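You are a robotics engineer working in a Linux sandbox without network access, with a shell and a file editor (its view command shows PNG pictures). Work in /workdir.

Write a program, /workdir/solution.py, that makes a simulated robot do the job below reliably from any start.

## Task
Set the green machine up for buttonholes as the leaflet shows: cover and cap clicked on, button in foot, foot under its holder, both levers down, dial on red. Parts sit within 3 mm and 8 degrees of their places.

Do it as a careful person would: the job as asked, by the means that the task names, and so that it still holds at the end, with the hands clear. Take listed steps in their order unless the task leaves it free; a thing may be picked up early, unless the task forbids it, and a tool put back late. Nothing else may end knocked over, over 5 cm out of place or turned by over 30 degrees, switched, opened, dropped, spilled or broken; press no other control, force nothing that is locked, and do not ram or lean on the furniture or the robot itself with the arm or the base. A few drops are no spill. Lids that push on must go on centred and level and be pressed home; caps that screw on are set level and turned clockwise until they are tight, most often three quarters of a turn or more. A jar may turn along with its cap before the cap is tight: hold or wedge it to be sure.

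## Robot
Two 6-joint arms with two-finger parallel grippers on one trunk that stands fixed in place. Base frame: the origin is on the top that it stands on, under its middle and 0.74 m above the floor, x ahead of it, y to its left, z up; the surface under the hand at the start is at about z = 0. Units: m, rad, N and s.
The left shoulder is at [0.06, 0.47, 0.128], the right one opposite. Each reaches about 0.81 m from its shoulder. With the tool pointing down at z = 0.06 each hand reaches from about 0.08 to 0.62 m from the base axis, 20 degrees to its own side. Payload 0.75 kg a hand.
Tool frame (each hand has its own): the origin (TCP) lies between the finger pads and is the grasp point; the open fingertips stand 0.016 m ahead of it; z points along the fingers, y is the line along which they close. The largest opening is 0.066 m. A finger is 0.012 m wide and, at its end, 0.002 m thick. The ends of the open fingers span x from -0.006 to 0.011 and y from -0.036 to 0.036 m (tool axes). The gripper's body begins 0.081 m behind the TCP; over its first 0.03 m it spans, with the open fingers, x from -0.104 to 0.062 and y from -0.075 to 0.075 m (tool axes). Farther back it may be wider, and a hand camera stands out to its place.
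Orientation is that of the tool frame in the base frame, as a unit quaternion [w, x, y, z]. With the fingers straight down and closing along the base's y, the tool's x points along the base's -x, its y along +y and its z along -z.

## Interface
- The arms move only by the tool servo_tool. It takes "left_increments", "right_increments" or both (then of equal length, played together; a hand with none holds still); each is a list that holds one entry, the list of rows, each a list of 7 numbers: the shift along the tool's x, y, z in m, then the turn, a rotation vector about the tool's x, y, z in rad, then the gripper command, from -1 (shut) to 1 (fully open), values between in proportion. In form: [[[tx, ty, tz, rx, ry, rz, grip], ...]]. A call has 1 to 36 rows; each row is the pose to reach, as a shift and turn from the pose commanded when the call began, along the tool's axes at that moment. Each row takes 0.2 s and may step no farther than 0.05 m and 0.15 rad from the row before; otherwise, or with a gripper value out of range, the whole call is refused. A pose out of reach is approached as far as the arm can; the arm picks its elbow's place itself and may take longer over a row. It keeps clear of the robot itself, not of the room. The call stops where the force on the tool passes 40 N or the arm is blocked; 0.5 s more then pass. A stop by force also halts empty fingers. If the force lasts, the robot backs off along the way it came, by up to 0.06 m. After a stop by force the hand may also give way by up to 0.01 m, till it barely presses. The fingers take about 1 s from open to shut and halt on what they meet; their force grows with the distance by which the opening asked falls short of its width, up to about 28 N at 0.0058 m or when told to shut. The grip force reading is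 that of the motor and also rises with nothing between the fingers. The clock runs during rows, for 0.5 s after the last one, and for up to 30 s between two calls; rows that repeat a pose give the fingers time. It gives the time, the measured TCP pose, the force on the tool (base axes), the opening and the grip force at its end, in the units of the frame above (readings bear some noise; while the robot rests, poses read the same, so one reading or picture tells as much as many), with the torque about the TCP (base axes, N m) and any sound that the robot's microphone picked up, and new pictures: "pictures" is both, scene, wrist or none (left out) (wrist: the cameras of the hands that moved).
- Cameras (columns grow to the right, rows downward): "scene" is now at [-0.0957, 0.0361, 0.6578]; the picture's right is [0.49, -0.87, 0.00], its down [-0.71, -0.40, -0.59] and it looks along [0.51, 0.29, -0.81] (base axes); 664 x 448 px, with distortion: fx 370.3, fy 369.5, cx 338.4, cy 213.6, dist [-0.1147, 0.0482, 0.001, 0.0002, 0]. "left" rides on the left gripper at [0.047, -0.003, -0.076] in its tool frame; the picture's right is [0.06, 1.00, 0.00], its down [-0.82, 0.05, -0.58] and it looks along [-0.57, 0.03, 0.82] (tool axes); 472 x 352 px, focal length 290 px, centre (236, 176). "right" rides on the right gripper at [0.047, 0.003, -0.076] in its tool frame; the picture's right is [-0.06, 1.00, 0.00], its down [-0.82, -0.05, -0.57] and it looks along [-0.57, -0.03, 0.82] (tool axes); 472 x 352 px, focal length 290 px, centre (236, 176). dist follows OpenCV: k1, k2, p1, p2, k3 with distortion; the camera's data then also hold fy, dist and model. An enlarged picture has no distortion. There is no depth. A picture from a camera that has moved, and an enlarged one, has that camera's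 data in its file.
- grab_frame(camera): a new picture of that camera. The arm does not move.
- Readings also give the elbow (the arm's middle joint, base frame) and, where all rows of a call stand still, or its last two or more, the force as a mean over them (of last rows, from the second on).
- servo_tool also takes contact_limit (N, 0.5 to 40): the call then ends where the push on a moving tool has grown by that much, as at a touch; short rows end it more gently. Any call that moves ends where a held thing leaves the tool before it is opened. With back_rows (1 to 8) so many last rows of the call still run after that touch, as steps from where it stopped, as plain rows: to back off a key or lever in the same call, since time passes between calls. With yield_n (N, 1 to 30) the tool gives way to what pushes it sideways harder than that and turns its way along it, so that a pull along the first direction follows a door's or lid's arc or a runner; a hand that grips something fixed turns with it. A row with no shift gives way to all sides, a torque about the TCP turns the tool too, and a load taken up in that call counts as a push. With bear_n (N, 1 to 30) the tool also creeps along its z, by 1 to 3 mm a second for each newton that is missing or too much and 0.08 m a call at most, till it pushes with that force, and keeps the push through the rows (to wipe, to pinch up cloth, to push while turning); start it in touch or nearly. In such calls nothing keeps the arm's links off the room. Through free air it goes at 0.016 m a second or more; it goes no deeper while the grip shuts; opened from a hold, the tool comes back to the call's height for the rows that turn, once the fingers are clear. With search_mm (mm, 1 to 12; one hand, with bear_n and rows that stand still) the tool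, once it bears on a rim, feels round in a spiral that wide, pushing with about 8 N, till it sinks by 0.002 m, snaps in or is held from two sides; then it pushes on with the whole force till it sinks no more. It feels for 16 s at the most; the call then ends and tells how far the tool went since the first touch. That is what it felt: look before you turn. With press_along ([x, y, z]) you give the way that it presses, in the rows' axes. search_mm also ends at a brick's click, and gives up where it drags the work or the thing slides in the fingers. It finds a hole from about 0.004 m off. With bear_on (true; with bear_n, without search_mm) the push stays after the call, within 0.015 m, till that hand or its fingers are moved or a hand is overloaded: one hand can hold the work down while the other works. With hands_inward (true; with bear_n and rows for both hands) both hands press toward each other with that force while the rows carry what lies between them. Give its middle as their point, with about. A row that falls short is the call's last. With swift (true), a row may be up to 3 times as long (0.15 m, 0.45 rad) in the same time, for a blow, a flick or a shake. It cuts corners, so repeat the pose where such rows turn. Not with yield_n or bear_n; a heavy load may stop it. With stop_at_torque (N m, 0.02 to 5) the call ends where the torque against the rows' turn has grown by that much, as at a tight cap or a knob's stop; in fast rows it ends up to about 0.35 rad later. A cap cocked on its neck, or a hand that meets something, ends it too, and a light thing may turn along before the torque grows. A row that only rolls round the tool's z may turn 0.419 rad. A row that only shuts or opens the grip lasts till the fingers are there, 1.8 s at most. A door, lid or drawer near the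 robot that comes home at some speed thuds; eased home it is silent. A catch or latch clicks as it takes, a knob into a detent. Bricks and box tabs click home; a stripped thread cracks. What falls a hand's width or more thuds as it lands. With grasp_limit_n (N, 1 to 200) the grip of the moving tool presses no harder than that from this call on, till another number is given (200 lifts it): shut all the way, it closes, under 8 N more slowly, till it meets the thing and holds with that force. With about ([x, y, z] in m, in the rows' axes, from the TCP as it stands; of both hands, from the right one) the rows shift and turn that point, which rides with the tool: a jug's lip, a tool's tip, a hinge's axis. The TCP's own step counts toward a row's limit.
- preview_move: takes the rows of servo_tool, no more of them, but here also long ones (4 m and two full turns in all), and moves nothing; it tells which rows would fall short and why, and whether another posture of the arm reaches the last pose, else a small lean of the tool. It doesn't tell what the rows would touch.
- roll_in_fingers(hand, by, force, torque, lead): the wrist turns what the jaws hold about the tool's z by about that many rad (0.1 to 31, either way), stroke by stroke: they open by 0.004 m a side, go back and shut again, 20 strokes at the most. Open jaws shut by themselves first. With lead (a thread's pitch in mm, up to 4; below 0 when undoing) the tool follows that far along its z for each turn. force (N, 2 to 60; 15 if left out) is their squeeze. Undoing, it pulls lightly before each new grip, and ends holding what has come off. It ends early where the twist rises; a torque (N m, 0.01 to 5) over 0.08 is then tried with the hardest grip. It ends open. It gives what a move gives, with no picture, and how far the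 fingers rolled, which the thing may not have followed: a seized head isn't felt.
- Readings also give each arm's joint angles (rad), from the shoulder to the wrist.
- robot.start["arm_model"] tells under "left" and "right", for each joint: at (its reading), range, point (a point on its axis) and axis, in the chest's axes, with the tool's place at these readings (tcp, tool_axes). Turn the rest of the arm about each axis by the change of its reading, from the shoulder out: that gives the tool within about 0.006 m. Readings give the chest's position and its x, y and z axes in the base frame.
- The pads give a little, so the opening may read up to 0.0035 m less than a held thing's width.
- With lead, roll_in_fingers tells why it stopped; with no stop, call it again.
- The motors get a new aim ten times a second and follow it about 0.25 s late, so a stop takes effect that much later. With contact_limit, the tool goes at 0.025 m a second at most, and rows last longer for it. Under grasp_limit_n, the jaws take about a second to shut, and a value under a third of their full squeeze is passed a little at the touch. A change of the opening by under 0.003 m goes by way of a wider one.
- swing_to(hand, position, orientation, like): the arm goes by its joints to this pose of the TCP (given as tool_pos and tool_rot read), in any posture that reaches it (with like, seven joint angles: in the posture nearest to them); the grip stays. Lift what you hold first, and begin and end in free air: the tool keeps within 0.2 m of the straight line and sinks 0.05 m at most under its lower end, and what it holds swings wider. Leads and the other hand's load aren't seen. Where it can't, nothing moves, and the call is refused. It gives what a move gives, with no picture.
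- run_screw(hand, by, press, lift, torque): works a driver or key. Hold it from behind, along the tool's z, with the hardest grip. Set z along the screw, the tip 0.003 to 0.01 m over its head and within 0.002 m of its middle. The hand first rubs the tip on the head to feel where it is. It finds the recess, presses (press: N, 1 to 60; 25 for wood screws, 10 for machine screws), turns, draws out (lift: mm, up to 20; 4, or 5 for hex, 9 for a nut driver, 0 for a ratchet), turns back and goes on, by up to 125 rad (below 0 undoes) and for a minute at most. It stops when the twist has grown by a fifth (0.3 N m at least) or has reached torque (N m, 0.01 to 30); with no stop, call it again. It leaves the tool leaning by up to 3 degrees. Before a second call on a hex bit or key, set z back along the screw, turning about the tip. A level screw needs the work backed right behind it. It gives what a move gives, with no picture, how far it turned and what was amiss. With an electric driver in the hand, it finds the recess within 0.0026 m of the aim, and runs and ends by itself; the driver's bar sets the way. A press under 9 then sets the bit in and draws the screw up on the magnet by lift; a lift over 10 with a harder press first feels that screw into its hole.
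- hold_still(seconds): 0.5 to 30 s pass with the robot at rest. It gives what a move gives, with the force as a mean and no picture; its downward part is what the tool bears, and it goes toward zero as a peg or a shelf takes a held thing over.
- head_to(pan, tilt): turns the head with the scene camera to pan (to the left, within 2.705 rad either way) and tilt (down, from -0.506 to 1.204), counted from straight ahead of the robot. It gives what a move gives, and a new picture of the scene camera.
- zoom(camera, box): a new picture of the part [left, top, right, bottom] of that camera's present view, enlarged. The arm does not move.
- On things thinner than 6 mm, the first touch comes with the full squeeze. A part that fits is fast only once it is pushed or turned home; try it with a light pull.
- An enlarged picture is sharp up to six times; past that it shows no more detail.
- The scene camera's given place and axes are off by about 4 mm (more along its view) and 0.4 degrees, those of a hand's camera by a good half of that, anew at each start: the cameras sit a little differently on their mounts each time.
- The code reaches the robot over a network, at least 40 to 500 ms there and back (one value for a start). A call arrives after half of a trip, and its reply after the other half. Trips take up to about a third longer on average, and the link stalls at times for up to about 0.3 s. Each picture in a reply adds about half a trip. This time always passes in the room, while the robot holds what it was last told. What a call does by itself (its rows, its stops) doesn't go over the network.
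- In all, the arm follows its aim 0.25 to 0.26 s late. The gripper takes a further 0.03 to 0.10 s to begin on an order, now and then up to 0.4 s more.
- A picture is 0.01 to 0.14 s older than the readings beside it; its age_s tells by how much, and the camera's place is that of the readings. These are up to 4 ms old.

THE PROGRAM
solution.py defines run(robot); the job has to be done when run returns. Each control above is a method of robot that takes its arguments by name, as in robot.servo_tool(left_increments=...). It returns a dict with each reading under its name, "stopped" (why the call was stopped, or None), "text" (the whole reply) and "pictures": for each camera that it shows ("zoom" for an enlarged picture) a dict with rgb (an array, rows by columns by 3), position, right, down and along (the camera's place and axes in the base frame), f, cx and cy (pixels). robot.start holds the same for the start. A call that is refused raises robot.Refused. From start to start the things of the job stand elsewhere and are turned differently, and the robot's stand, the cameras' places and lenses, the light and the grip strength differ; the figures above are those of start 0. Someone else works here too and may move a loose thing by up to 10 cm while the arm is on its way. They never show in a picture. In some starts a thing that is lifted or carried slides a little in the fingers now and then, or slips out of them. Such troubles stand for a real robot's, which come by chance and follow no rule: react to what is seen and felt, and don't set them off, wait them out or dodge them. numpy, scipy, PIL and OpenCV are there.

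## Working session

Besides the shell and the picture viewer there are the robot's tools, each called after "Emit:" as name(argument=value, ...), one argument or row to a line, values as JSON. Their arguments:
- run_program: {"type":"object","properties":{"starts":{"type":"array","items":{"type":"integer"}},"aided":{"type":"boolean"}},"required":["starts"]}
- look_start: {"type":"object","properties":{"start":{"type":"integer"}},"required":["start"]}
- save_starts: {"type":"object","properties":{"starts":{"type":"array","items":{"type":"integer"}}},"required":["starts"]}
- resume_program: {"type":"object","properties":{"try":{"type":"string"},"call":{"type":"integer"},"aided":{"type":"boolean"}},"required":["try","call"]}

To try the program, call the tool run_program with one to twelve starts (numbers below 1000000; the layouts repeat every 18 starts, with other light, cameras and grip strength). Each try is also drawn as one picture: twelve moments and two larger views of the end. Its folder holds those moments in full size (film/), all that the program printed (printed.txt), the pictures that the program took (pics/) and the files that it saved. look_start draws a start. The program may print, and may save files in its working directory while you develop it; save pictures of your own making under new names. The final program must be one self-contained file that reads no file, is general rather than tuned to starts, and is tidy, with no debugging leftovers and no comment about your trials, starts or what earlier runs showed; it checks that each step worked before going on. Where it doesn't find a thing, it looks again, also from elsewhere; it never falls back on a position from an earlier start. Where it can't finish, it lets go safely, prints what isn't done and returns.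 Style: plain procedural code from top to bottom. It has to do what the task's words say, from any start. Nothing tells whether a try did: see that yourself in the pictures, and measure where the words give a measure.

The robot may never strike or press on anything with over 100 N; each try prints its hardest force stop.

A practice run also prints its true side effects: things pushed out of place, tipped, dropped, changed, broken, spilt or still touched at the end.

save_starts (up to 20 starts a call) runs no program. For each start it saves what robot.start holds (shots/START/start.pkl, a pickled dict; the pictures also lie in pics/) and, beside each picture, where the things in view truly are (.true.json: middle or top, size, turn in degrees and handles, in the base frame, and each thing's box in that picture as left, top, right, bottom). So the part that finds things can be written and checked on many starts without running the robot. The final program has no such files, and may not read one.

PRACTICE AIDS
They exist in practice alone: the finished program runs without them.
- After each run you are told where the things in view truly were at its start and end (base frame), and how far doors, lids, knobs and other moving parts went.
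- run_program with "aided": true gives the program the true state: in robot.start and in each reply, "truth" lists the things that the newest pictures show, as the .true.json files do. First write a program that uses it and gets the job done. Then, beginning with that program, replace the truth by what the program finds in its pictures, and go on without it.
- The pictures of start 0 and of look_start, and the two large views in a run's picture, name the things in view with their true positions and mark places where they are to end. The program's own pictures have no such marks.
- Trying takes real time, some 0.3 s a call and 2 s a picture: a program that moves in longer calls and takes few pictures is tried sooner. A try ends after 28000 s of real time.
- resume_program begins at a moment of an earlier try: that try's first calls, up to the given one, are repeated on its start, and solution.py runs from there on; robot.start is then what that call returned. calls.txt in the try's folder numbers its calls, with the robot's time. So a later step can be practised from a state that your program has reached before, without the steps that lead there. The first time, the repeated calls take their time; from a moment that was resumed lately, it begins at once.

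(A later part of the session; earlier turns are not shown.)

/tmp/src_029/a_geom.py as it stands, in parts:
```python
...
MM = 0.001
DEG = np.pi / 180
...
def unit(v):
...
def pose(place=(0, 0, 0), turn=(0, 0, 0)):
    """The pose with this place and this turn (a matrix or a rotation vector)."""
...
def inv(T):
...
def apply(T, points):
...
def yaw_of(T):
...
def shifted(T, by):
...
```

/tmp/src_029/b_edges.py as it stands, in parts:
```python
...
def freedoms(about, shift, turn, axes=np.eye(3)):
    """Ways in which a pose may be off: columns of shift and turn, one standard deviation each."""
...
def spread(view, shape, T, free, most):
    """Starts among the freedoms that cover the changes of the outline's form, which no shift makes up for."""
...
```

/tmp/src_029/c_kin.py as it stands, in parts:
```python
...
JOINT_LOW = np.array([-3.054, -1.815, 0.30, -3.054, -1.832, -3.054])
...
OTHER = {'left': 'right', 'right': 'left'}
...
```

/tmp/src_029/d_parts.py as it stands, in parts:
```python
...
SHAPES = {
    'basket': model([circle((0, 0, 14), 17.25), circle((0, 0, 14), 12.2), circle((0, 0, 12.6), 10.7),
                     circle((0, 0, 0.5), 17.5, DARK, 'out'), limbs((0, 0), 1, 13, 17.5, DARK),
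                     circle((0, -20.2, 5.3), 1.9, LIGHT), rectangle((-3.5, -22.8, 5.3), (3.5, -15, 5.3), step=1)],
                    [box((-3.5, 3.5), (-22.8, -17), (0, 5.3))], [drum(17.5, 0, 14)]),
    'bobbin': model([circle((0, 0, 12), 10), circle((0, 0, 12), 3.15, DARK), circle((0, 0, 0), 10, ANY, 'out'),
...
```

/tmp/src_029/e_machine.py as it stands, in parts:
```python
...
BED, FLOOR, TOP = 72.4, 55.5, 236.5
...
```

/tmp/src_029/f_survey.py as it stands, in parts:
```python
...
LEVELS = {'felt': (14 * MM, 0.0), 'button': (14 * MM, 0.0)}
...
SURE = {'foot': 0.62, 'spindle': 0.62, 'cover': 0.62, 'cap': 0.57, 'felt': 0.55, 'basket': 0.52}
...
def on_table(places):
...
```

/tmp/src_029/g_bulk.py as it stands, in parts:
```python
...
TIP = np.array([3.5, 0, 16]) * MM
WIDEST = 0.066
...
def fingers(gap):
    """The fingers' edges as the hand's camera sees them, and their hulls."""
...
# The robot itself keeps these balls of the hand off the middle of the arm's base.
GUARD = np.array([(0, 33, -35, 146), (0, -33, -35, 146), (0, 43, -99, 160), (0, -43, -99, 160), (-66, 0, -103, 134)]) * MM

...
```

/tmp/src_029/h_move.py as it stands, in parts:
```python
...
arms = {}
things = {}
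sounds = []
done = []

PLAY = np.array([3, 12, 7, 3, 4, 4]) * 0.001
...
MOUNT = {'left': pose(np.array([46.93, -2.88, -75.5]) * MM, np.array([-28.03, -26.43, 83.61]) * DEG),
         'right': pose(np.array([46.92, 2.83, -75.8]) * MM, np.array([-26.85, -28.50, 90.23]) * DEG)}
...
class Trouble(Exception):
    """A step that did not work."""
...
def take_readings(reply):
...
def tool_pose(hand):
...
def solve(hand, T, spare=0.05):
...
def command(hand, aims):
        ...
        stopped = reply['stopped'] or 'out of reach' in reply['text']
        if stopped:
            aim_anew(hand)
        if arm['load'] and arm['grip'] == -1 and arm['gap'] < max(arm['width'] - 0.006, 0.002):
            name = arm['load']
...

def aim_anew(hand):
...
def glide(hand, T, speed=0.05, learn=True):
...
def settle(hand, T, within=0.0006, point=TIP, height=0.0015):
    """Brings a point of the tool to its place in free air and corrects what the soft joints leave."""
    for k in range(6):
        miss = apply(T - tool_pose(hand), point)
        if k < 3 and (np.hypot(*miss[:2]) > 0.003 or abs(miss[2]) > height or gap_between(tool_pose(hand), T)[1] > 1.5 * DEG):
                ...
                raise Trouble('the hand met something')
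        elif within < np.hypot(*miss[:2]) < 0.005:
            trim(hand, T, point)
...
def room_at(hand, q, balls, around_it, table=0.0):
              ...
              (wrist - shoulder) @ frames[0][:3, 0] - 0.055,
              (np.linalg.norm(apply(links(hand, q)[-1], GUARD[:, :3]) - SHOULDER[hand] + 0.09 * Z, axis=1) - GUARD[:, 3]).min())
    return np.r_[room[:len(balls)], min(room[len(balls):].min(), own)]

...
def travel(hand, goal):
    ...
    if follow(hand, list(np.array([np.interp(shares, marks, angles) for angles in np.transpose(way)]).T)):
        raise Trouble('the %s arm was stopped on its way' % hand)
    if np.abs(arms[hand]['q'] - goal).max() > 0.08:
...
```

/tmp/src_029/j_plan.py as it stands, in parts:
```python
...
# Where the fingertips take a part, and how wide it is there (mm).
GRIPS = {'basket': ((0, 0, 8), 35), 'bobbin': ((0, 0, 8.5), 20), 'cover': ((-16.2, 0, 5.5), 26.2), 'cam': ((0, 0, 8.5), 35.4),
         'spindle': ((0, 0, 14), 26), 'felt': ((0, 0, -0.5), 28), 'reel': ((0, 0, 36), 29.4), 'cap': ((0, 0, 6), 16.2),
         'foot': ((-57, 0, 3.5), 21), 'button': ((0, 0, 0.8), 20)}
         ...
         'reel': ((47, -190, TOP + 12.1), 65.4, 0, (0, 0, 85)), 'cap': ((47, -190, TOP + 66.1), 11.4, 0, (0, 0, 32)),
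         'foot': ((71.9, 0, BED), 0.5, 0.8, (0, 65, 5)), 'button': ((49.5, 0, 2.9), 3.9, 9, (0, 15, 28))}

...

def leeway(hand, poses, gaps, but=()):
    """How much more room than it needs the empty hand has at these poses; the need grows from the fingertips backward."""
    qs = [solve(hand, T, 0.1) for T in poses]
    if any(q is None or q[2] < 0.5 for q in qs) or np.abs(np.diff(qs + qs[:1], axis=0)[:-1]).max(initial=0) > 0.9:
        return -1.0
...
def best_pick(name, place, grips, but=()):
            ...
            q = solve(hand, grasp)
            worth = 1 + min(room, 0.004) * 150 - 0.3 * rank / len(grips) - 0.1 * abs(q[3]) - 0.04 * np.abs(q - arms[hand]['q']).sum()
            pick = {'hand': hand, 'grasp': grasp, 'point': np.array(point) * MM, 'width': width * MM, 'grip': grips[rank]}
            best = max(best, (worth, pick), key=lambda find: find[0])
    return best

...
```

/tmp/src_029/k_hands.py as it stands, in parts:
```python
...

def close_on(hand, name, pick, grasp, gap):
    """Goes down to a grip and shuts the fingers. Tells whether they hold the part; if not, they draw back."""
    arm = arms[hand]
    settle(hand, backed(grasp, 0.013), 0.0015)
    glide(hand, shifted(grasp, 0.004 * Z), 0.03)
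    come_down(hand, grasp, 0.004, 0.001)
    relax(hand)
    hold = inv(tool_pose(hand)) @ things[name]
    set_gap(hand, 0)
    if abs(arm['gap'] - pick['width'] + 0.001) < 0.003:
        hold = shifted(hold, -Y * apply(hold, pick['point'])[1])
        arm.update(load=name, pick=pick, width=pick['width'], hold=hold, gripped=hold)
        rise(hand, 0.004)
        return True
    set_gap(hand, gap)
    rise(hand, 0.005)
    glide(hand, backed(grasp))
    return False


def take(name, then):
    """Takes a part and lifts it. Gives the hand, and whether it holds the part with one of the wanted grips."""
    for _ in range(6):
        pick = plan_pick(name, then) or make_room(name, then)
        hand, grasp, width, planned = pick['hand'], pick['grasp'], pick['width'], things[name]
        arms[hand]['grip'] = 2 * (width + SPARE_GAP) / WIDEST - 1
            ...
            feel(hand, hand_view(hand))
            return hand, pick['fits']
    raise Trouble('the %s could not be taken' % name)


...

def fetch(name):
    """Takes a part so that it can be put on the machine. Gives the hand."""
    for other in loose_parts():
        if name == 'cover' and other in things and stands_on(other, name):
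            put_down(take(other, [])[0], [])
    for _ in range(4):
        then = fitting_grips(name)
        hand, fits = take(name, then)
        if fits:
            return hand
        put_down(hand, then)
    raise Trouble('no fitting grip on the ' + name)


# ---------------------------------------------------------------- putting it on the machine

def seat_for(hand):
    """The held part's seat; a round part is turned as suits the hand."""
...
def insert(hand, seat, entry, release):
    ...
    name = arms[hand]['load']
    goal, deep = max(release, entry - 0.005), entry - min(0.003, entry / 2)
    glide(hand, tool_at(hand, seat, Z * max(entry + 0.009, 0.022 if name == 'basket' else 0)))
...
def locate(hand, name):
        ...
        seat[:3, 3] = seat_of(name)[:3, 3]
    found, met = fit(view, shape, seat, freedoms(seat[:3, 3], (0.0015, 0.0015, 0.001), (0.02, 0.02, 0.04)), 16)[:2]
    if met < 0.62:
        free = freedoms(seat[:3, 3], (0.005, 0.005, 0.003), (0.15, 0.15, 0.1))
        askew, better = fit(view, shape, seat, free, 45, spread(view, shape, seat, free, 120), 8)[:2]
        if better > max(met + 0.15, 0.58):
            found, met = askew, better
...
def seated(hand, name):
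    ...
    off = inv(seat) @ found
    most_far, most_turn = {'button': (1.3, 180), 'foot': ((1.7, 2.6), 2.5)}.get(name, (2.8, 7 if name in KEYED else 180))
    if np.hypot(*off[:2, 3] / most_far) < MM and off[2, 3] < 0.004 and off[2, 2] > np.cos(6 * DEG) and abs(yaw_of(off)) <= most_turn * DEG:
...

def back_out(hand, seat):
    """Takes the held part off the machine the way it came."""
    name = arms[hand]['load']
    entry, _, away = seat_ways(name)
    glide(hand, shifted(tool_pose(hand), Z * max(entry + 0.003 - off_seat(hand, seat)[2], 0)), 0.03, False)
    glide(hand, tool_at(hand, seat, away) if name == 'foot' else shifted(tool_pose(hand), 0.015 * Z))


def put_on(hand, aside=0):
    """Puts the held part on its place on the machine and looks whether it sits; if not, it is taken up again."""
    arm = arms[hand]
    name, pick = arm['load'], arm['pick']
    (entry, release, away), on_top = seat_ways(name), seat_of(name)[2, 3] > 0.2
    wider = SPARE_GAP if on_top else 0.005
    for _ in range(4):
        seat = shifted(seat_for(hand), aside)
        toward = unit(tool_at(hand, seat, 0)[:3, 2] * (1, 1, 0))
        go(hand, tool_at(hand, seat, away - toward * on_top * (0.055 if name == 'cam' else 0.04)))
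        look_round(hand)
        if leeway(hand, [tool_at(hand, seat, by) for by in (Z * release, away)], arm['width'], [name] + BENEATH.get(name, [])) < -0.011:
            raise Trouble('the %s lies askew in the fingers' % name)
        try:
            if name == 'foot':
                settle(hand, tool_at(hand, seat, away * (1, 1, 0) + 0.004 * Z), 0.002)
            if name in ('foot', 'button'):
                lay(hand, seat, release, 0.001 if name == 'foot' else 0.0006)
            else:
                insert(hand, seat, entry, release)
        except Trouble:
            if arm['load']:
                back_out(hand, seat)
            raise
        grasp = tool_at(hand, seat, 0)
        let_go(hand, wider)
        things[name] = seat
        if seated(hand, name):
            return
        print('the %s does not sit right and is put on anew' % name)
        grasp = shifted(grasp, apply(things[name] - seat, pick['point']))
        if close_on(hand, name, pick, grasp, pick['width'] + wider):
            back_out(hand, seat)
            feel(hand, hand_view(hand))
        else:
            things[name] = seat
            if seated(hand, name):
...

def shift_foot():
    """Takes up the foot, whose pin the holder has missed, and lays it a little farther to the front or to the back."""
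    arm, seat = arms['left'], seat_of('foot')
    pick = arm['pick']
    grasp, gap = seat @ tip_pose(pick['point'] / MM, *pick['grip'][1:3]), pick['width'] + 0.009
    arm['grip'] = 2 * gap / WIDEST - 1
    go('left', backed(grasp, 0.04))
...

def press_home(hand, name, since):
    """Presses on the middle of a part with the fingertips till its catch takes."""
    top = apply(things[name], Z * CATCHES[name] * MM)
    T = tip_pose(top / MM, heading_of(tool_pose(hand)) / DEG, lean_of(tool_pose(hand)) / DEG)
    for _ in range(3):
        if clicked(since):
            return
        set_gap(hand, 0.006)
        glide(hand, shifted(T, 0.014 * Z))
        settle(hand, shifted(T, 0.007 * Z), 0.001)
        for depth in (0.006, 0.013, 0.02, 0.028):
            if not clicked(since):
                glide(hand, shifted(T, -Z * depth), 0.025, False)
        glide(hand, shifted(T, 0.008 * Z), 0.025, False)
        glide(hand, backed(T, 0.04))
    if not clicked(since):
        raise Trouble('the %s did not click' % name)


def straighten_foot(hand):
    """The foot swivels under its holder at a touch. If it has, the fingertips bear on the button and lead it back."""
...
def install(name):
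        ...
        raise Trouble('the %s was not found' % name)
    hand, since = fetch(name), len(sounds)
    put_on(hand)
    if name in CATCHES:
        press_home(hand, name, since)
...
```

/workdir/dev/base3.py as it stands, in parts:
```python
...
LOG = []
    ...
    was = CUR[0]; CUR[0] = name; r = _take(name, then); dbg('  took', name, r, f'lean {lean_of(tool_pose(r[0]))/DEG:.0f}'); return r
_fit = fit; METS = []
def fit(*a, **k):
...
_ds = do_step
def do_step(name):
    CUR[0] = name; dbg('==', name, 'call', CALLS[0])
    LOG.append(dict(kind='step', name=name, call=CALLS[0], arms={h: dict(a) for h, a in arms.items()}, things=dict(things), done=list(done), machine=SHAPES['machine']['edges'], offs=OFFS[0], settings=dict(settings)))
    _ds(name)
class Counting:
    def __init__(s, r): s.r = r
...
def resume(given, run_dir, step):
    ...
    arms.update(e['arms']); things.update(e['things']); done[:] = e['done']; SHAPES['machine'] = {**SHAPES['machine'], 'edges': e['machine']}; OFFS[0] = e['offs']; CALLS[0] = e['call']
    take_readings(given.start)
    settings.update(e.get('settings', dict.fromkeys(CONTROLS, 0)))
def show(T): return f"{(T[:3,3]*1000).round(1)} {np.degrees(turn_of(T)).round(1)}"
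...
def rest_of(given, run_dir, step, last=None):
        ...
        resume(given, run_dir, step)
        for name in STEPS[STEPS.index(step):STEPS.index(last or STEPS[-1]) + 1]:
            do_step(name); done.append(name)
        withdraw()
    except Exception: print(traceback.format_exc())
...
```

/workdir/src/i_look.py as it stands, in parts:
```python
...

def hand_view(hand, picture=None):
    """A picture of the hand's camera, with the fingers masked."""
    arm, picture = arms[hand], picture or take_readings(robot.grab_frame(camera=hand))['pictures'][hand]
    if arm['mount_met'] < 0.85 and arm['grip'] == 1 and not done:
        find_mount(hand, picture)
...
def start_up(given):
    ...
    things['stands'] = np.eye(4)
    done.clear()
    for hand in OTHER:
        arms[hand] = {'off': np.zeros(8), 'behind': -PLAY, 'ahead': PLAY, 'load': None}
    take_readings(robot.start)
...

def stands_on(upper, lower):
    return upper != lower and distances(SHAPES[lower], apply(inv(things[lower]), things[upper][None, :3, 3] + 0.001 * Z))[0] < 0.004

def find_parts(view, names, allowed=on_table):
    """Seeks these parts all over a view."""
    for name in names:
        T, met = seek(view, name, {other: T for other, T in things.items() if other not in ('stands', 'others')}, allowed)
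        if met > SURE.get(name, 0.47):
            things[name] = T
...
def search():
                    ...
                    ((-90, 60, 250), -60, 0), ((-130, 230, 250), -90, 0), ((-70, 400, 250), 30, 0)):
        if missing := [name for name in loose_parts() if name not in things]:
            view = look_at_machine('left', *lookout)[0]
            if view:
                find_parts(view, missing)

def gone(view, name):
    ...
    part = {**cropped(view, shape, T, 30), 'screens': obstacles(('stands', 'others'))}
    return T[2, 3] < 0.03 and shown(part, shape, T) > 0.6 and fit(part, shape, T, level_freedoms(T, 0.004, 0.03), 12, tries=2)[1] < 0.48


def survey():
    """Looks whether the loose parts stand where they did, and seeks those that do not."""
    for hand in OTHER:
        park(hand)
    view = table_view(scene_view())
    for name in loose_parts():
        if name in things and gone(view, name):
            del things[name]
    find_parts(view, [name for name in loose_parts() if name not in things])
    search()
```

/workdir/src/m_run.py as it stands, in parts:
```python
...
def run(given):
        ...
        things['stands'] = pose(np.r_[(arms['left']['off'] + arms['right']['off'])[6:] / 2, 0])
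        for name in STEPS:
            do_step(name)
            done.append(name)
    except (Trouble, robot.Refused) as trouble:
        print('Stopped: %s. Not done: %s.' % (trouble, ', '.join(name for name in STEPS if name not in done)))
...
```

```bash
cd /workdir/dev; python an13.py 030_start7 71 73 | cut -c1-170; python an13.py 030_start21 51 51| cut -c1-170; python vw.py 3 1.3 030_start21 50 51 52 030_start7 70 71 71p
```

```text
pic 71
 2 aim   -2.9  -44.7   30.7   17.1  -39.7   -7.1 | q   -1.3  -10.2   29.9    1.7  -34.5   -3.9 | tip    0.3   -0.6   -4.4 gap 30
 3 aim   -7.1  -54.5   76.7   16.8  -78.0   -1.7 | q   -5.3  -14.7   67.5    1.7  -70.1    1.0 | tip    1.6   -4.3  -13.0 gap 30
 4 aim   -7.1  -12.2   76.7   16.8  -78.0   -1.7 | q   -5.9   -8.1   76.9    3.4  -78.3   -0.7 | tip    1.2   -6.2  -18.6 gap 30
 2 aim   -7.1  -16.2   76.7    5.5  -78.0   -1.7 | q   -7.9   -6.7   76.7   -0.8  -75.3   -3.4 | tip    2.9   -7.3  -18.7 gap 30
 1 aim   -7.1  -16.2   76.7    5.5  -78.0   -1.7 | q   -8.4   -5.7   75.5   -5.4  -75.9   -2.5 | tip    4.1   -7.1  -18.8 gap 26
 1 aim   -7.1  -16.2   76.7    5.5  -78.0   -1.7 | q   -8.4   -5.9   76.4   -5.4  -76.8   -2.4 | tip    4.1   -7.1  -18.9 gap 30
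 6 aim   -7.1  -59.1   76.7    5.5  -78.0   -1.7 | q   -8.1  -22.4   76.9   -6.8  -77.2   -3.6 | tip    4.6   -5.2  -11.5 gap 30
 7 aim   13.2   10.2 -147.6   18.7  104.5  -21.5 | q   11.5   14.8 -132.9    2.4  101.6  -18.9 | tip   -4.3   14.5   29.3 gap 30
 5 aim   13.1   11.1 -148.3   19.5   92.8  -17.3 | q   11.4   17.1 -137.3    9.1  100.8  -18.0 | tip   -5.4   15.6   28.8 gap 30
pic 72
 5 aim   -4.8  -51.3   12.9    9.1  -16.8   -9.1 | q   -5.6  -19.8   15.3    4.4  -15.7  -12.4 | tip    1.8    0.3    4.4 gap 30
pic 73
 3 aim   -5.2  -20.6   36.6    5.1  -41.8   -3.3 | q   -5.8  -14.4   31.5   -4.1  -34.1   -5.7 | tip    3.5   -1.4   -2.5 gap 30
 3 aim   -5.2  -46.4   44.0   11.0  -48.3   -9.1 | q   -6.1  -14.0   41.6   -3.8  -43.3   -5.6 | tip    3.4   -2.4   -5.5 gap 30
 4 aim  -10.2  -58.0   85.5   14.3  -81.1   -1.8 | q  -10.3  -20.8   78.6    1.5  -73.5   -2.9 | tip    3.5   -6.7  -12.7 gap 30
 4 aim  -10.2  -18.7   85.5   14.3  -81.1   -1.8 | q  -10.5  -14.3   88.9    1.8  -79.8   -2.8 | tip    3.1   -9.3  -18.3 gap 30
 2 aim  -10.2  -22.3   85.5    3.9  -81.1   -1.8 | q  -11.6  -13.4   88.6   -3.2  -80.5   -2.9 | tip    4.6   -9.4  -18.4 gap 30
 1 aim  -10.2  -22.3   85.5    3.9  -81.1   -1.8 | q  -11.2  -13.5   88.4   -7.6  -80.3   -2.3 | tip    5.4   -9.5  -18.1 gap 26
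 1 aim  -10.2  -22.3   85.5    3.9  -81.1   -1.8 | q  -11.3  -13.6   88.7   -7.6  -80.2   -2.3 | tip    5.4   -9.6  -18.1 gap 30
 6 aim  -10.2  -64.3   85.5    3.9  -81.1   -1.8 | q  -10.6  -26.3   86.8   -9.5  -76.3   -4.1 | tip    5.8   -8.2  -11.6 gap 30
 7 aim    8.8    4.4 -135.4   13.9   99.5  -24.6 | q    5.9    5.8 -116.5    3.7   91.9  -24.2 | tip   -2.1   12.4   29.2 gap 30
 4 aim    9.5    9.5 -143.3    9.8  104.3  -18.8 | q    6.2   13.4 -129.3   -0.7  101.7  -21.9 | tip   -1.3   12.9   29.4 gap 30
pic 51
 4 aim    8.1   18.6   26.1   18.2  -48.5   11.2 | q    3.4   15.3   17.2   14.4  -41.2    9.7 | tip    2.0    2.9   -9.4 gap 41
 4 aim   10.8   39.1   35.5   10.8  -73.5   11.5 | q    6.5   39.6   27.3    9.9  -61.9    9.8 | tip    0.2    4.0  -20.1 gap 41
 4 aim   10.8   39.1   35.5   15.2  -87.0   12.0 | q    8.0   39.7   28.1   11.4  -75.2   13.5 | tip    2.7    3.6  -20.2 gap 41
 3 aim    6.6   38.9   15.0   16.3  -61.4    9.2 | q    7.8   39.7   20.0   11.2  -62.4   12.6 | tip    3.2    3.4  -18.3 gap 41
 4 aim    6.6   51.8   15.0   16.3  -61.4    9.2 | q    5.3   48.7   17.8   18.3  -59.8    5.6 | tip    2.7    3.9  -20.9 gap 41
 2 aim    6.6   57.0   15.0   16.3  -61.4    9.2 | q    5.5   56.9   16.3   11.9  -59.3    7.2 | tip    1.9    3.2  -23.4 gap 41
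 1 aim    6.6   57.0   15.0   16.3  -61.4    9.2 | q    5.6   57.3   15.5   12.2  -59.0    9.6 | tip    2.1    3.2  -23.3 gap 27
 5 aim    6.6   14.8   15.0   16.3  -61.4    9.2 | q    7.3   35.2   14.0   12.1  -56.2   13.2 | tip    4.6    2.8  -15.4 gap 27
 5 aim    4.5  -42.8  -13.6   18.1   21.8    6.6 | q    7.0  -23.0   -9.8   13.7   21.4   10.5 | tip    2.9    4.1   10.3 gap 27
```

View /workdir/pics/m.png

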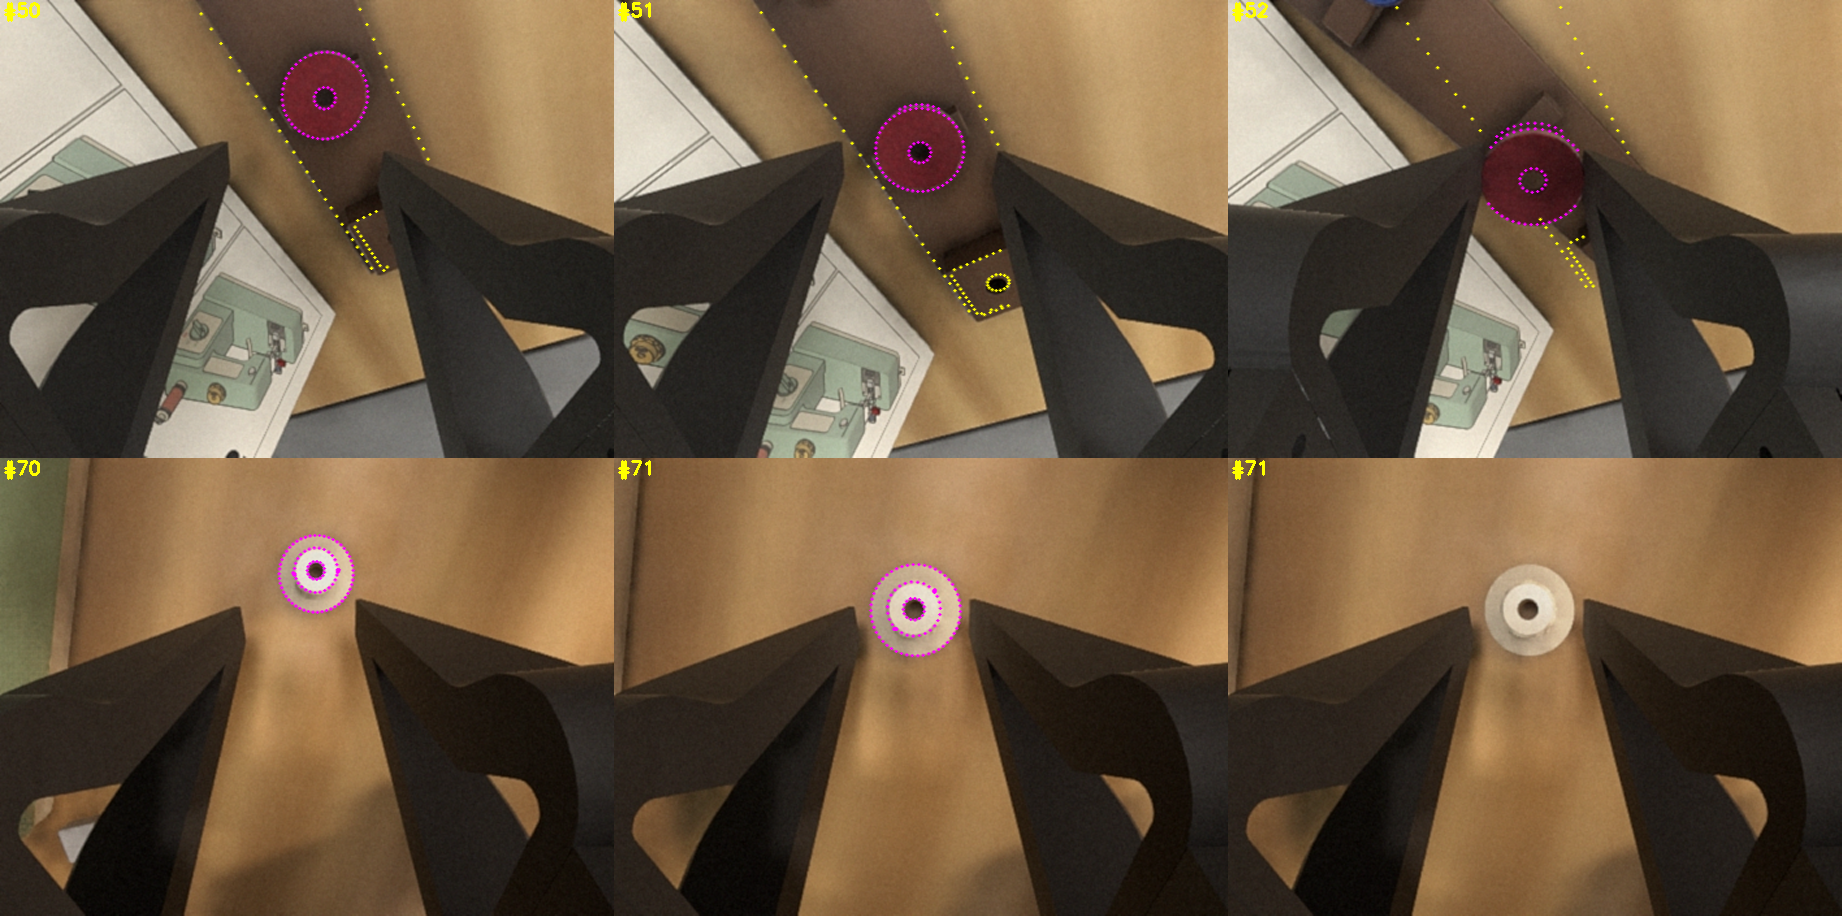

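```bash
cd /workdir; cp -r src /tmp/src_030; python - <<'E'
import sys; sys.path.insert(0,'dev')
from ed import *
# own body
sub('g_bulk.py',"(0, -43, -99, 160), (-66, 0, -103, 134)]) * MM","(0, -43, -99, 160), (-66, 0, -103, 134),\n                  (-121, 46, -130, 97), (-121, -46, -130, 97)]) * MM")
sub('h_move.py',"""        if stopped:
            aim_anew(hand)
""","""        if "robot's body" in reply['text']:
            arm['barred'].append(arm['q'])
        if stopped:
            aim_anew(hand)
""")
sub('h_move.py',"""    The wrist also has to keep off the line above the shoulder, where the arm would change its posture.\"\"\"""",
"""    The wrist also keeps off the line above the shoulder, where the arm would change its posture,
    and the arm keeps off the angles at which it has been stopped.\"\"\"""")
sub('h_move.py',"""- GUARD[:, 3]).min())
""","""- GUARD[:, 3]).min(),
              *(0.1 * np.abs(q - barred).max() - 0.005 for barred in arms[hand]['barred']))
""")
sub('h_move.py',"""        raise Trouble('the %s arm was stopped on its way' % hand)""","""        arms[hand]['barred'].append(arms[hand]['q'])
        raise Trouble('the %s arm was stopped on its way' % hand)""")
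sub('i_look.py',"'ahead': PLAY, 'load': None}","'ahead': PLAY, 'load': None, 'barred': []}")
sub('h_move.py',"""    for k in range(6):
        miss = apply(T - tool_pose(hand), point)""","""    for k in range(10):
        miss = apply(T - tool_pose(hand), point)""")
sub('h_move.py',"elif within < np.hypot(*miss[:2]) < 0.005:","elif within * max(1, k / 5) < np.hypot(*miss[:2]) < 0.005:")
sub('h_move.py',"sounds = []\n","sounds = []\nmisses = []\n")
# lenient finds
sub('i_look.py','''def find_parts(view, names, allowed=on_table):
    """Seeks these parts all over a view."""''','''def find_parts(view, names, allowed=on_table, strictness=1.0):
    """Seeks these parts all over a view."""''')
sub('i_look.py',"if met > SURE.get(name, 0.47):","if met > strictness * SURE.get(name, 0.47):")
sub('i_look.py',"""def stands_on(upper""","""def unplaced_parts():
    return [name for name in loose_parts() if name not in things]


def on_machine(name):
    return things[name][2, 3] > 0.03


def lose(name):
    \"\"\"Notes that a part is not where it was thought to be.\"\"\"
    misses.append((name, things.pop(name)[:3, 3]))
    return Trouble('the %s is not where it was' % name)


def stands_on(upper""")
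sub('i_look.py',"""        if missing := [name for name in loose_parts() if name not in things]:
            view = look_at_machine('left', *lookout)[0]
            if view:
                find_parts(view, missing)""","""        if unplaced_parts() and (view := look_at_machine('left', *lookout)[0]):
            find_parts(view, unplaced_parts())""")
sub('i_look.py',"return T[2, 3] < 0.03 and shown","return not on_machine(name) and shown")
func('i_look.py','survey','''
def survey():
    """Looks whether the loose parts stand where they did, and seeks those that do not. For one that shows nowhere
    for sure the likeliest place is taken at which the hand has not yet looked in vain."""
    for hand in OTHER:
        park(hand)
    view = table_view(scene_view())
    for name in loose_parts():
        if name in things and gone(view, name):
            del things[name]
    find_parts(view, unplaced_parts())
    search()
    for name in unplaced_parts():
        vain = np.array([place for other, place in misses if other == name] + [(9, 9, 9)])
        find_parts(view, [name], lambda places: on_table(places) & (np.linalg.norm(places[:, None] - vain, axis=2).min(1) > 0.02), 0.6)
''')
sub('i_look.py',"    done.clear()\n","    misses.clear()\n    done.clear()\n")
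# grips
sub('j_plan.py',"'basket': ((0, 0, 8), 35)","'basket': ((0, 0, 9), 35)")
sub('j_plan.py',"'cam': ((0, 0, 8.5), 35.4)","'cam': ((0, 0, 9.5), 35.4)")
sub('j_plan.py',"'felt': ((0, 0, -0.5), 28)","'felt': ((0, 0, 0), 28)")
sub('j_plan.py',"'cap': ((0, 0, 6), 16.2)","'cap': ((0, 0, 7.5), 16.2)")
sub('j_plan.py',"'foot': ((71.9, 0, BED), 0.5, 0.8, (0, 65, 5))","'foot': ((71.9, 0, BED), 0.5, 0.8, (0, 65, 8))")
sub('j_plan.py',"def leeway(hand, poses, gaps, but=()):","def leeway(hand, poses, gaps, but=(), spare=0.1):")
sub('j_plan.py',"""    qs = [solve(hand, T, 0.1) for T in poses]
    if any(q is None or q[2] < 0.5 for q in qs)""","""    qs = [solve(hand, T, spare) for T in poses]
    if any(q is None or q[2] < JOINT_LOW[2] + 2 * spare for q in qs)""")
sub('j_plan.py',"""0.04 * np.abs(q - arms[hand]['q']).sum()
""","""0.04 * np.abs(q - arms[hand]['q']).sum()
            if name in LEVELS:
                worth += 200 * np.clip(leeway(hand, [shifted(grasp, -0.003 * Z)], (width * MM, width * MM + 0.006), [name]), -0.004, 0)
""")
# hands
sub('k_hands.py',"""    del things[name]
    raise Trouble('the %s is not where it was' % name)
""","""    raise lose(name)
""")
func('k_hands.py','close_on','''
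def close_on(hand, name, pick, grasp, gap):
    """Goes down to a grip and shuts the fingers. Tells whether they hold the part; if not, they draw back.
    Fingers that stop too wide have met something lower down, and those that shut too far have passed over the part."""
    arm = arms[hand]
    settle(hand, backed(grasp, 0.013), 0.0015)
    glide(hand, shifted(grasp, 0.004 * Z), 0.03)
    for again in (True, False):
        come_down(hand, grasp, 0.004, 0.001)
        relax(hand)
        hold = inv(tool_pose(hand)) @ things[name]
        set_gap(hand, 0)
        too_wide = arm['gap'] - pick['width'] + 0.001
        if abs(too_wide) < 0.003:
            hold = shifted(hold, -Y * apply(hold, pick['point'])[1])
            arm.update(load=name, pick=pick, width=pick['width'], hold=hold, gripped=hold)
            rise(hand, 0.004)
            return True
        set_gap(hand, gap)
        rise(hand, 0.005)
        if again:
            nudge(hand, shifted(tool_pose(hand), Z * (-0.003 if too_wide > 0 else 0.002)))
    glide(hand, backed(grasp))
    return False
''')
sub('k_hands.py',"""            return hand, pick['fits']
    raise Trouble('the %s could not be taken' % name)""","""            return hand, pick['fits']
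    lose(name)
    raise Trouble('the %s could not be taken' % name)""")
func('k_hands.py','fetch','''
def fetch(name):
    """Takes a part so that it can be put on the machine. Gives the hand."""
    for other in loose_parts() if name == 'cover' else []:
        if other in things and (stands_on(other, name) or other == 'foot' and on_machine(other)):
            put_down(take_back(other) if on_machine(other) else take(other, [])[0], [])
    if on_machine(name):
        return take_back(name)
    for _ in range(4):
        then = fitting_grips(name)
        hand, fits = take(name, then)
        if fits:
            return hand
        put_down(hand, then)
    raise Trouble('no fitting grip on the ' + name)
''')
func('k_hands.py','seat_for','''
def put_room(hand, seat, spare):
    name = arms[hand]['load']
    poses = [tool_at(hand, seat, by) for by in (Z * seat_ways(name)[1], seat_ways(name)[2])]
    return min(leeway(hand, poses, arms[hand]['width'], [name] + BENEATH.get(name, []), spare), 0)


def seat_for(hand):
    """The held part's seat; a round part is turned as suits the hand."""
    name, heading = arms[hand]['load'], heading_of(inv(arms[hand]['hold']))
    turns = [0] if name in KEYED else dict.fromkeys(way[1] * DEG - heading for way in PLACINGS[name])
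    return max((seat_of(name) @ pose(turn=Z * turn) for turn in turns), key=lambda seat: put_room(hand, seat, 0.1) + put_room(hand, seat, 0.03))
''')
sub('k_hands.py',"goal, deep = max(release, entry - 0.005), entry - min(0.003, entry / 2)","goal, deep = max(release, entry - 0.008), max(entry - 0.005, (entry + release) / 2)")
sub('k_hands.py',"""    found, met = fit(view, shape, seat, freedoms(seat[:3, 3], (0.0015, 0.0015, 0.001), (0.02, 0.02, 0.04)), 16)[:2]
    if met < 0.62:
        free = freedoms(seat[:3, 3], (0.005, 0.005, 0.003), (0.15, 0.15, 0.1))
        askew, better = fit(view, shape, seat, free, 45, spread(view, shape, seat, free, 120), 8)[:2]
        if better > max(met + 0.15, 0.58):""","""    if name == 'cover':
        rib = shape['edges'][shape['edges'][:, 2] > 0.01]
        shape = {**shape, 'edges': np.vstack([shape['edges'], rib, rib])}
        view['screens'] = [screen for screen in view['screens'] if screen[0] is not SHAPES[name]]
    found, met = fit(view, shape, seat, freedoms(seat[:3, 3], (0.0015, 0.0015, 0.001), (0.02, 0.02, 0.04)), 16)[:2]
    if met < (0.78 if name == 'cover' else 0.62):
        free = freedoms(seat[:3, 3], (0.005, 0.005, 0.003), (0.15, 0.15, 0.1))
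        askew, better = fit(view, shape, seat, free, 55, spread(view, shape, seat, free, 120), 8)[:2]
        if better > max(met + (0.05 if name == 'cover' else 0.15), 0.58):""")
sub('k_hands.py',"""        del things[name]
        raise Trouble('the %s is not on its place' % name)
    off =""","""        raise lose(name)
    off =""")
sub('k_hands.py',"{'button': (1.3, 180), 'foot': ((1.7, 2.6), 2.5)}","{'button': (1.3, 180), 'foot': ((1.7, 2.6), 2.5), 'cover': (0.9, 2)}")
func('k_hands.py','back_out','''
def back_out(hand, seat):
    """Takes the held part off the machine the way it came."""
    name = arms[hand]['load']
    entry, _, away = seat_ways(name)
    glide(hand, shifted(tool_pose(hand), Z * max(entry + 0.003 - off_seat(hand, seat)[2], 0)), 0.03, False)
    if name == 'foot':
        glide(hand, tool_at(hand, seat, away * (0.27, 0.27, 0.5)), 0.03)
        glide(hand, tool_at(hand, seat, away * (0.3, 0.3, 1)), 0.03)
    glide(hand, tool_at(hand, seat, away) if name == 'foot' else shifted(tool_pose(hand), 0.015 * Z))


def take_back(name):
    """Takes a part off the machine again, with the grip that puts it there. Gives the hand."""
    grip = next(iter(placings(name)), PLACINGS[name][0]) + GRIPS[name]
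    hand, heading, lean, point, width = grip
    pick, gap = {'point': np.array(point) * MM, 'width': width * MM, 'grip': grip}, (width + 7) * MM

    def grasp():
        turn = yaw_of(things[name if name in FLAT_SIDED else 'machine'])
        return tip_pose(apply(things[name], pick['point']) / MM, heading + turn / DEG, lean)

    arms[hand]['grip'] = 2 * gap / WIDEST - 1
    for _ in range(3):
        go(hand, backed(grasp(), 0.04))
        found = locate(hand, name)
        if found is None:
            break
        things[name] = found
        if close_on(hand, name, pick, grasp(), gap):
            back_out(hand, seat_of(name))
            feel(hand, hand_view(hand))
            return hand
    raise lose(name)
''')
func('k_hands.py','put_on','''
def put_on(hand, aside=0):
    """Puts the held part on its place on the machine and looks whether it sits; if not, it is taken up again."""
    name = arms[hand]['load']
    (entry, release, away), on_top = seat_ways(name), seat_of(name)[2, 3] > 0.2
    for tries_left in (3, 2, 1, 0):
        seat = shifted(seat_for(hand), aside)
        toward = unit(tool_at(hand, seat, 0)[:3, 2] * (1, 1, 0))
        go(hand, tool_at(hand, seat, away - toward * on_top * (0.055 if name == 'cam' else 0.04)))
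        look_round(hand)
        if put_room(hand, seat, 0.03) < -0.011:
            raise Trouble('the %s lies askew in the fingers' % name)
        try:
            if name == 'foot':
                # It passes high over the cover's edge, and then low under the holder.
                settle(hand, tool_at(hand, seat, away), 0.002)
                glide(hand, tool_at(hand, seat, away * (0.3, 0.3, 0.9)))
                look_round(hand)
                settle(hand, tool_at(hand, seat, away * (0.27, 0.27, 0.5)), 0.002, height=0.001)
            if name in ('foot', 'button'):
                lay(hand, seat, release, 0.001 if name == 'foot' else 0.0006)
            else:
                insert(hand, seat, entry, release)
        except Trouble:
            if arms[hand]['load']:
                back_out(hand, seat)
            raise
        let_go(hand, SPARE_GAP if on_top else 0.005)
        things[name] = seat
        if seated(hand, name):
            return hand
        if tries_left:
            print('the %s does not sit right and is put on anew' % name)
            hand = take_back(name)
    raise Trouble('the %s does not sit right' % name)
''')
func('k_hands.py','shift_foot','''
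def shift_foot():
    """Takes up the foot, whose pin the holder has missed, and lays it a little farther to the front or to the back."""
    hand, seat = take_back('foot'), seat_of('foot')
    put_on(hand, -seat[:3, 0] * np.sign(apply(inv(seat), things['foot'][:3, 3])[0] - 0.0005) * 0.001)
''')
func('k_hands.py','press_home','''
def press_home(hand, name, since):
    """Presses on the middle of a part with the fingertips till its catch takes."""
    top = apply(things[name], Z * CATCHES[name] * MM)
    T = tip_pose(top / MM, heading_of(tool_pose(hand)) / DEG, lean_of(tool_pose(hand)) / DEG)
    for again in (False, True, True):
        if clicked(since) or again and not seated(hand, name):
            break
        set_gap(hand, 0.006)
        glide(hand, shifted(T, 0.014 * Z))
        settle(hand, shifted(T, 0.007 * Z), 0.001)
        for depth in (0.006, 0.013, 0.02, 0.028):
            if not clicked(since):
                glide(hand, shifted(T, -Z * depth), 0.025, False)
        glide(hand, shifted(T, 0.008 * Z), 0.025, False)
        arms[hand]['grip'] = 0.2
        glide(hand, backed(T, 0.04))
    if not clicked(since):
        raise Trouble('the %s did not click' % name)
''')
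sub('k_hands.py',"""    hand, since = fetch(name), len(sounds)
    put_on(hand)
""","""    hand, since = fetch(name), len(sounds)
    hand = put_on(hand)
""")
func('m_run.py','do_step','''
def do_step(name, attempt):
    """One attempt at a step. After a trouble the hands are emptied first; after a second one they also take their bearings anew."""
    since = len(sounds)
    try:
        empty_hands()
        if attempt == 2:
            for hand in ('right', 'left'):
                get_bearings(hand)
        if name in CONTROLS:
            CONTROLS[name]()
        else:
            survey()
            install(name)
        done.append(name)
    except Trouble as trouble:
        print('%s: %s' % (name, trouble))
    if name == 'foot' and 'pop' in sounds[since:]:
        print('the cover has come loose')
        done[:] = [step for step in done if step not in ('cover', 'foot')]


def do_steps():
    attempts = dict.fromkeys(STEPS, 0)
    while name := next((name for name in STEPS if name not in done), None):
        if attempts[name] == 7:
            raise Trouble('the step with the %s kept failing' % name)
        do_step(name, attempts[name])
        attempts[name] += 1
''')
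sub('m_run.py',"""        for name in STEPS:
            do_step(name)
            done.append(name)
""","""        do_steps()
""")
sub('/workdir/dev/base3.py',"def do_step(name):\n    CUR[0] = name; dbg('==', name, 'call', CALLS[0])","def do_step(name, attempt):\n    CUR[0] = name; dbg('==', name, 'call', CALLS[0], 'attempt', attempt)")
sub('/workdir/dev/base3.py',"    _ds(name)\n","    _ds(name, attempt)\n")
sub('/workdir/dev/base3.py',"arms={h: dict(a) for h, a in arms.items()}","attempt=attempt, arms={h: {**a, 'barred': list(a['barred'])} for h, a in arms.items()}")
sub('/workdir/dev/base3.py',"""        for name in STEPS[STEPS.index(step):STEPS.index(last or STEPS[-1]) + 1]:
            do_step(name); done.append(name)
""","""        del STEPS[STEPS.index(last or STEPS[-1]) + 1:]
        do_steps()
""")
sub('/workdir/dev/base3.py',"    take_readings(given.start)\n","    for a in arms.values(): a.setdefault('barred', []); a.setdefault('mount_met', 1)\n    take_readings(given.start)\n")
sub('/workdir/dev/base3.py',"""def hand_view(hand, picture=None):
""","""def hand_view(hand, picture=None):
    if picture is not None:
        v = _hand_view(hand, picture); dbg('mount', hand, round(arms[hand]['mount_met'], 2), (apply(inv(arms[hand]['mount']), TIP) - apply(inv(MOUNT[hand]), TIP)) * 1000); return v
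""")
sub('/workdir/dev/base3.py',"_fit = fit;","""_co = close_on
def close_on(hand, name, *a):
    n = len(LOG); r = _co(hand, name, *a); gaps = [round(e['gap'] * 1000, 1) for e in LOG[n:] if e['kind'] == 'cmd' and len(e['aims']) == 1]
    if len(gaps) > 1: dbg('  CLOSE', name, r, gaps)
    return r
_fit = fit;""")
E
cat dev/pl.py; cat dev/fake.py | head -70
```

```text
from tiles import *
import time,json
class R: pass
def setup(s):
    things.clear(); things['stands']=np.eye(4)
    for h in OTHER: arms[h]={'off':np.zeros(8),'q':PARKED.copy(),'load':None,'gap':.066}
    T={t['name']:t for t in json.load(open(f'/workdir/shots/{s}/pics/000_scene.true.json'))['things']}
    things['machine']=things['others']=machine_true(s)
    things.update({n:things['machine']@control_pose(n,0) for n in ('lifter','trip','dial')})
    for n in NAMES:
        P=true_pose(n,T)
        if P is not None: things[n]=P
    if 'leaflet' in things: things['leaflet']=things['leaflet']@LEAFLET_SLANT
    if s==15: things['spindle']=pose([.526,.04,0])
if __name__=='__main__':
  import tiles,dv
  for s in map(int,sys.argv[1:]):
    setup(s); out=[]; t0=time.time()
    for n in ['basket','bobbin','cover','cam','spindle','felt','reel','cap','foot','button']:
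        if n in things:
          try:
            then=fitting_grips(n); p=plan_pick(n,then)
            txt=f"{n}[{len(placings(n))}]"+('X' if p is None else f"{p['hand'][0]}{p['grip'][2]}"+('' if p['grip'][3]==GRIPS[n][0] else '*'))
            if p and not p['fits']:
                S=stand_for(n,p['hand'],inv(p['grasp'])@things[n],p['width'],then); txt+=f">({S[0,3]:.2f},{S[1,3]:.2f},{np.degrees(yaw_of(S)):.0f})"
          except Trouble as e: txt=f'{n}:noroom'
          out.append(txt)
        things[n]=seat_of(n)
    print(s,' '.join(out),f'{time.time()-t0:.0f}s',flush=True)
# dry run with a kinematic stand-in robot, to catch plain errors
import pickle,sys,numpy as np,time
ns={}; exec(compile(open('/workdir/solution.py').read(),'solution.py','exec'),ns); globals().update({k:v for k,v in ns.items() if not k.startswith('__')})
class Fake:
    class Refused(Exception): pass
    def __init__(s,n):
        s.start=pickle.load(open(f'/workdir/shots/{n}/start.pkl','rb')); s.r=dict(s.start); s.e=pickle.load(open(f'/workdir/runs/009_start{n}/log.pkl','rb'))[0]; s.k=0; s.rows=0
        s.T={h:links(h,np.delete(s.r[h+'_joint angles'],2)*MIRROR[h])[-1] for h in OTHER}
    def head_to(s,**k): s.k=0; return {**s.r,'pictures':{'scene':s.e['pics'][0]}}
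    def zoom(s,**k): s.k+=1; return {'pictures':{'zoom':s.e['pics'][[5,1,2,3,4][(s.k-1)%5]]}}
    def grab_frame(s,camera): return s.r
    def servo_tool(s,**k):
        for h in OTHER:
            if h+'_increments' in k:
                rows=k[h+'_increments'][0]; assert 1<=len(rows)<=36; P=np.eye(4); s.rows+=len(rows)+2.5
                for r in rows:
                    Q=pose(r[:3],r[3:6]); d,a=gap_between(P,Q); assert d<=.05 and a<=.15,(d,a); P=Q
                s.T[h]=s.T[h]@P; q=joints_for(h,s.T[h]); s.r[h+'_joint angles']=np.insert(q*MIRROR[h],2,0); s.r[h+'_tool_pos']=s.T[h][:3,3]; s.r[h+'_tool_rot']=np.roll(Rotation.from_matrix(s.T[h][:3,:3]).as_quat(),1); s.r['text']='t: 0'; s.r[h+'_finger_gap']=(rows[-1][6]+1)*.033 or W[0]
        return s.r
W=[0]
ns['clicked']=lambda s:min(a['gap'] for a in ns['arms'].values())<.01; ns['sight']=lambda *a,**k:1.0; ns['feel']=lambda *a:1.0; ns['seated']=lambda *a:True
_pp=ns['plan_pick']
def pp(*a):
    p=_pp(*a)
    if p: W[0]=p['width']
    return p
ns['plan_pick']=pp
ns['read_control']=lambda h,n: 1.0 if np.allclose(ns['things'][n],ns['things']['machine']@ns['control_pose'](n,1)) else 0.0
f=Fake(int(sys.argv[1])); t=time.time(); run(f); print('cpu',time.time()-t,'robot s',f.rows*.2)
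```

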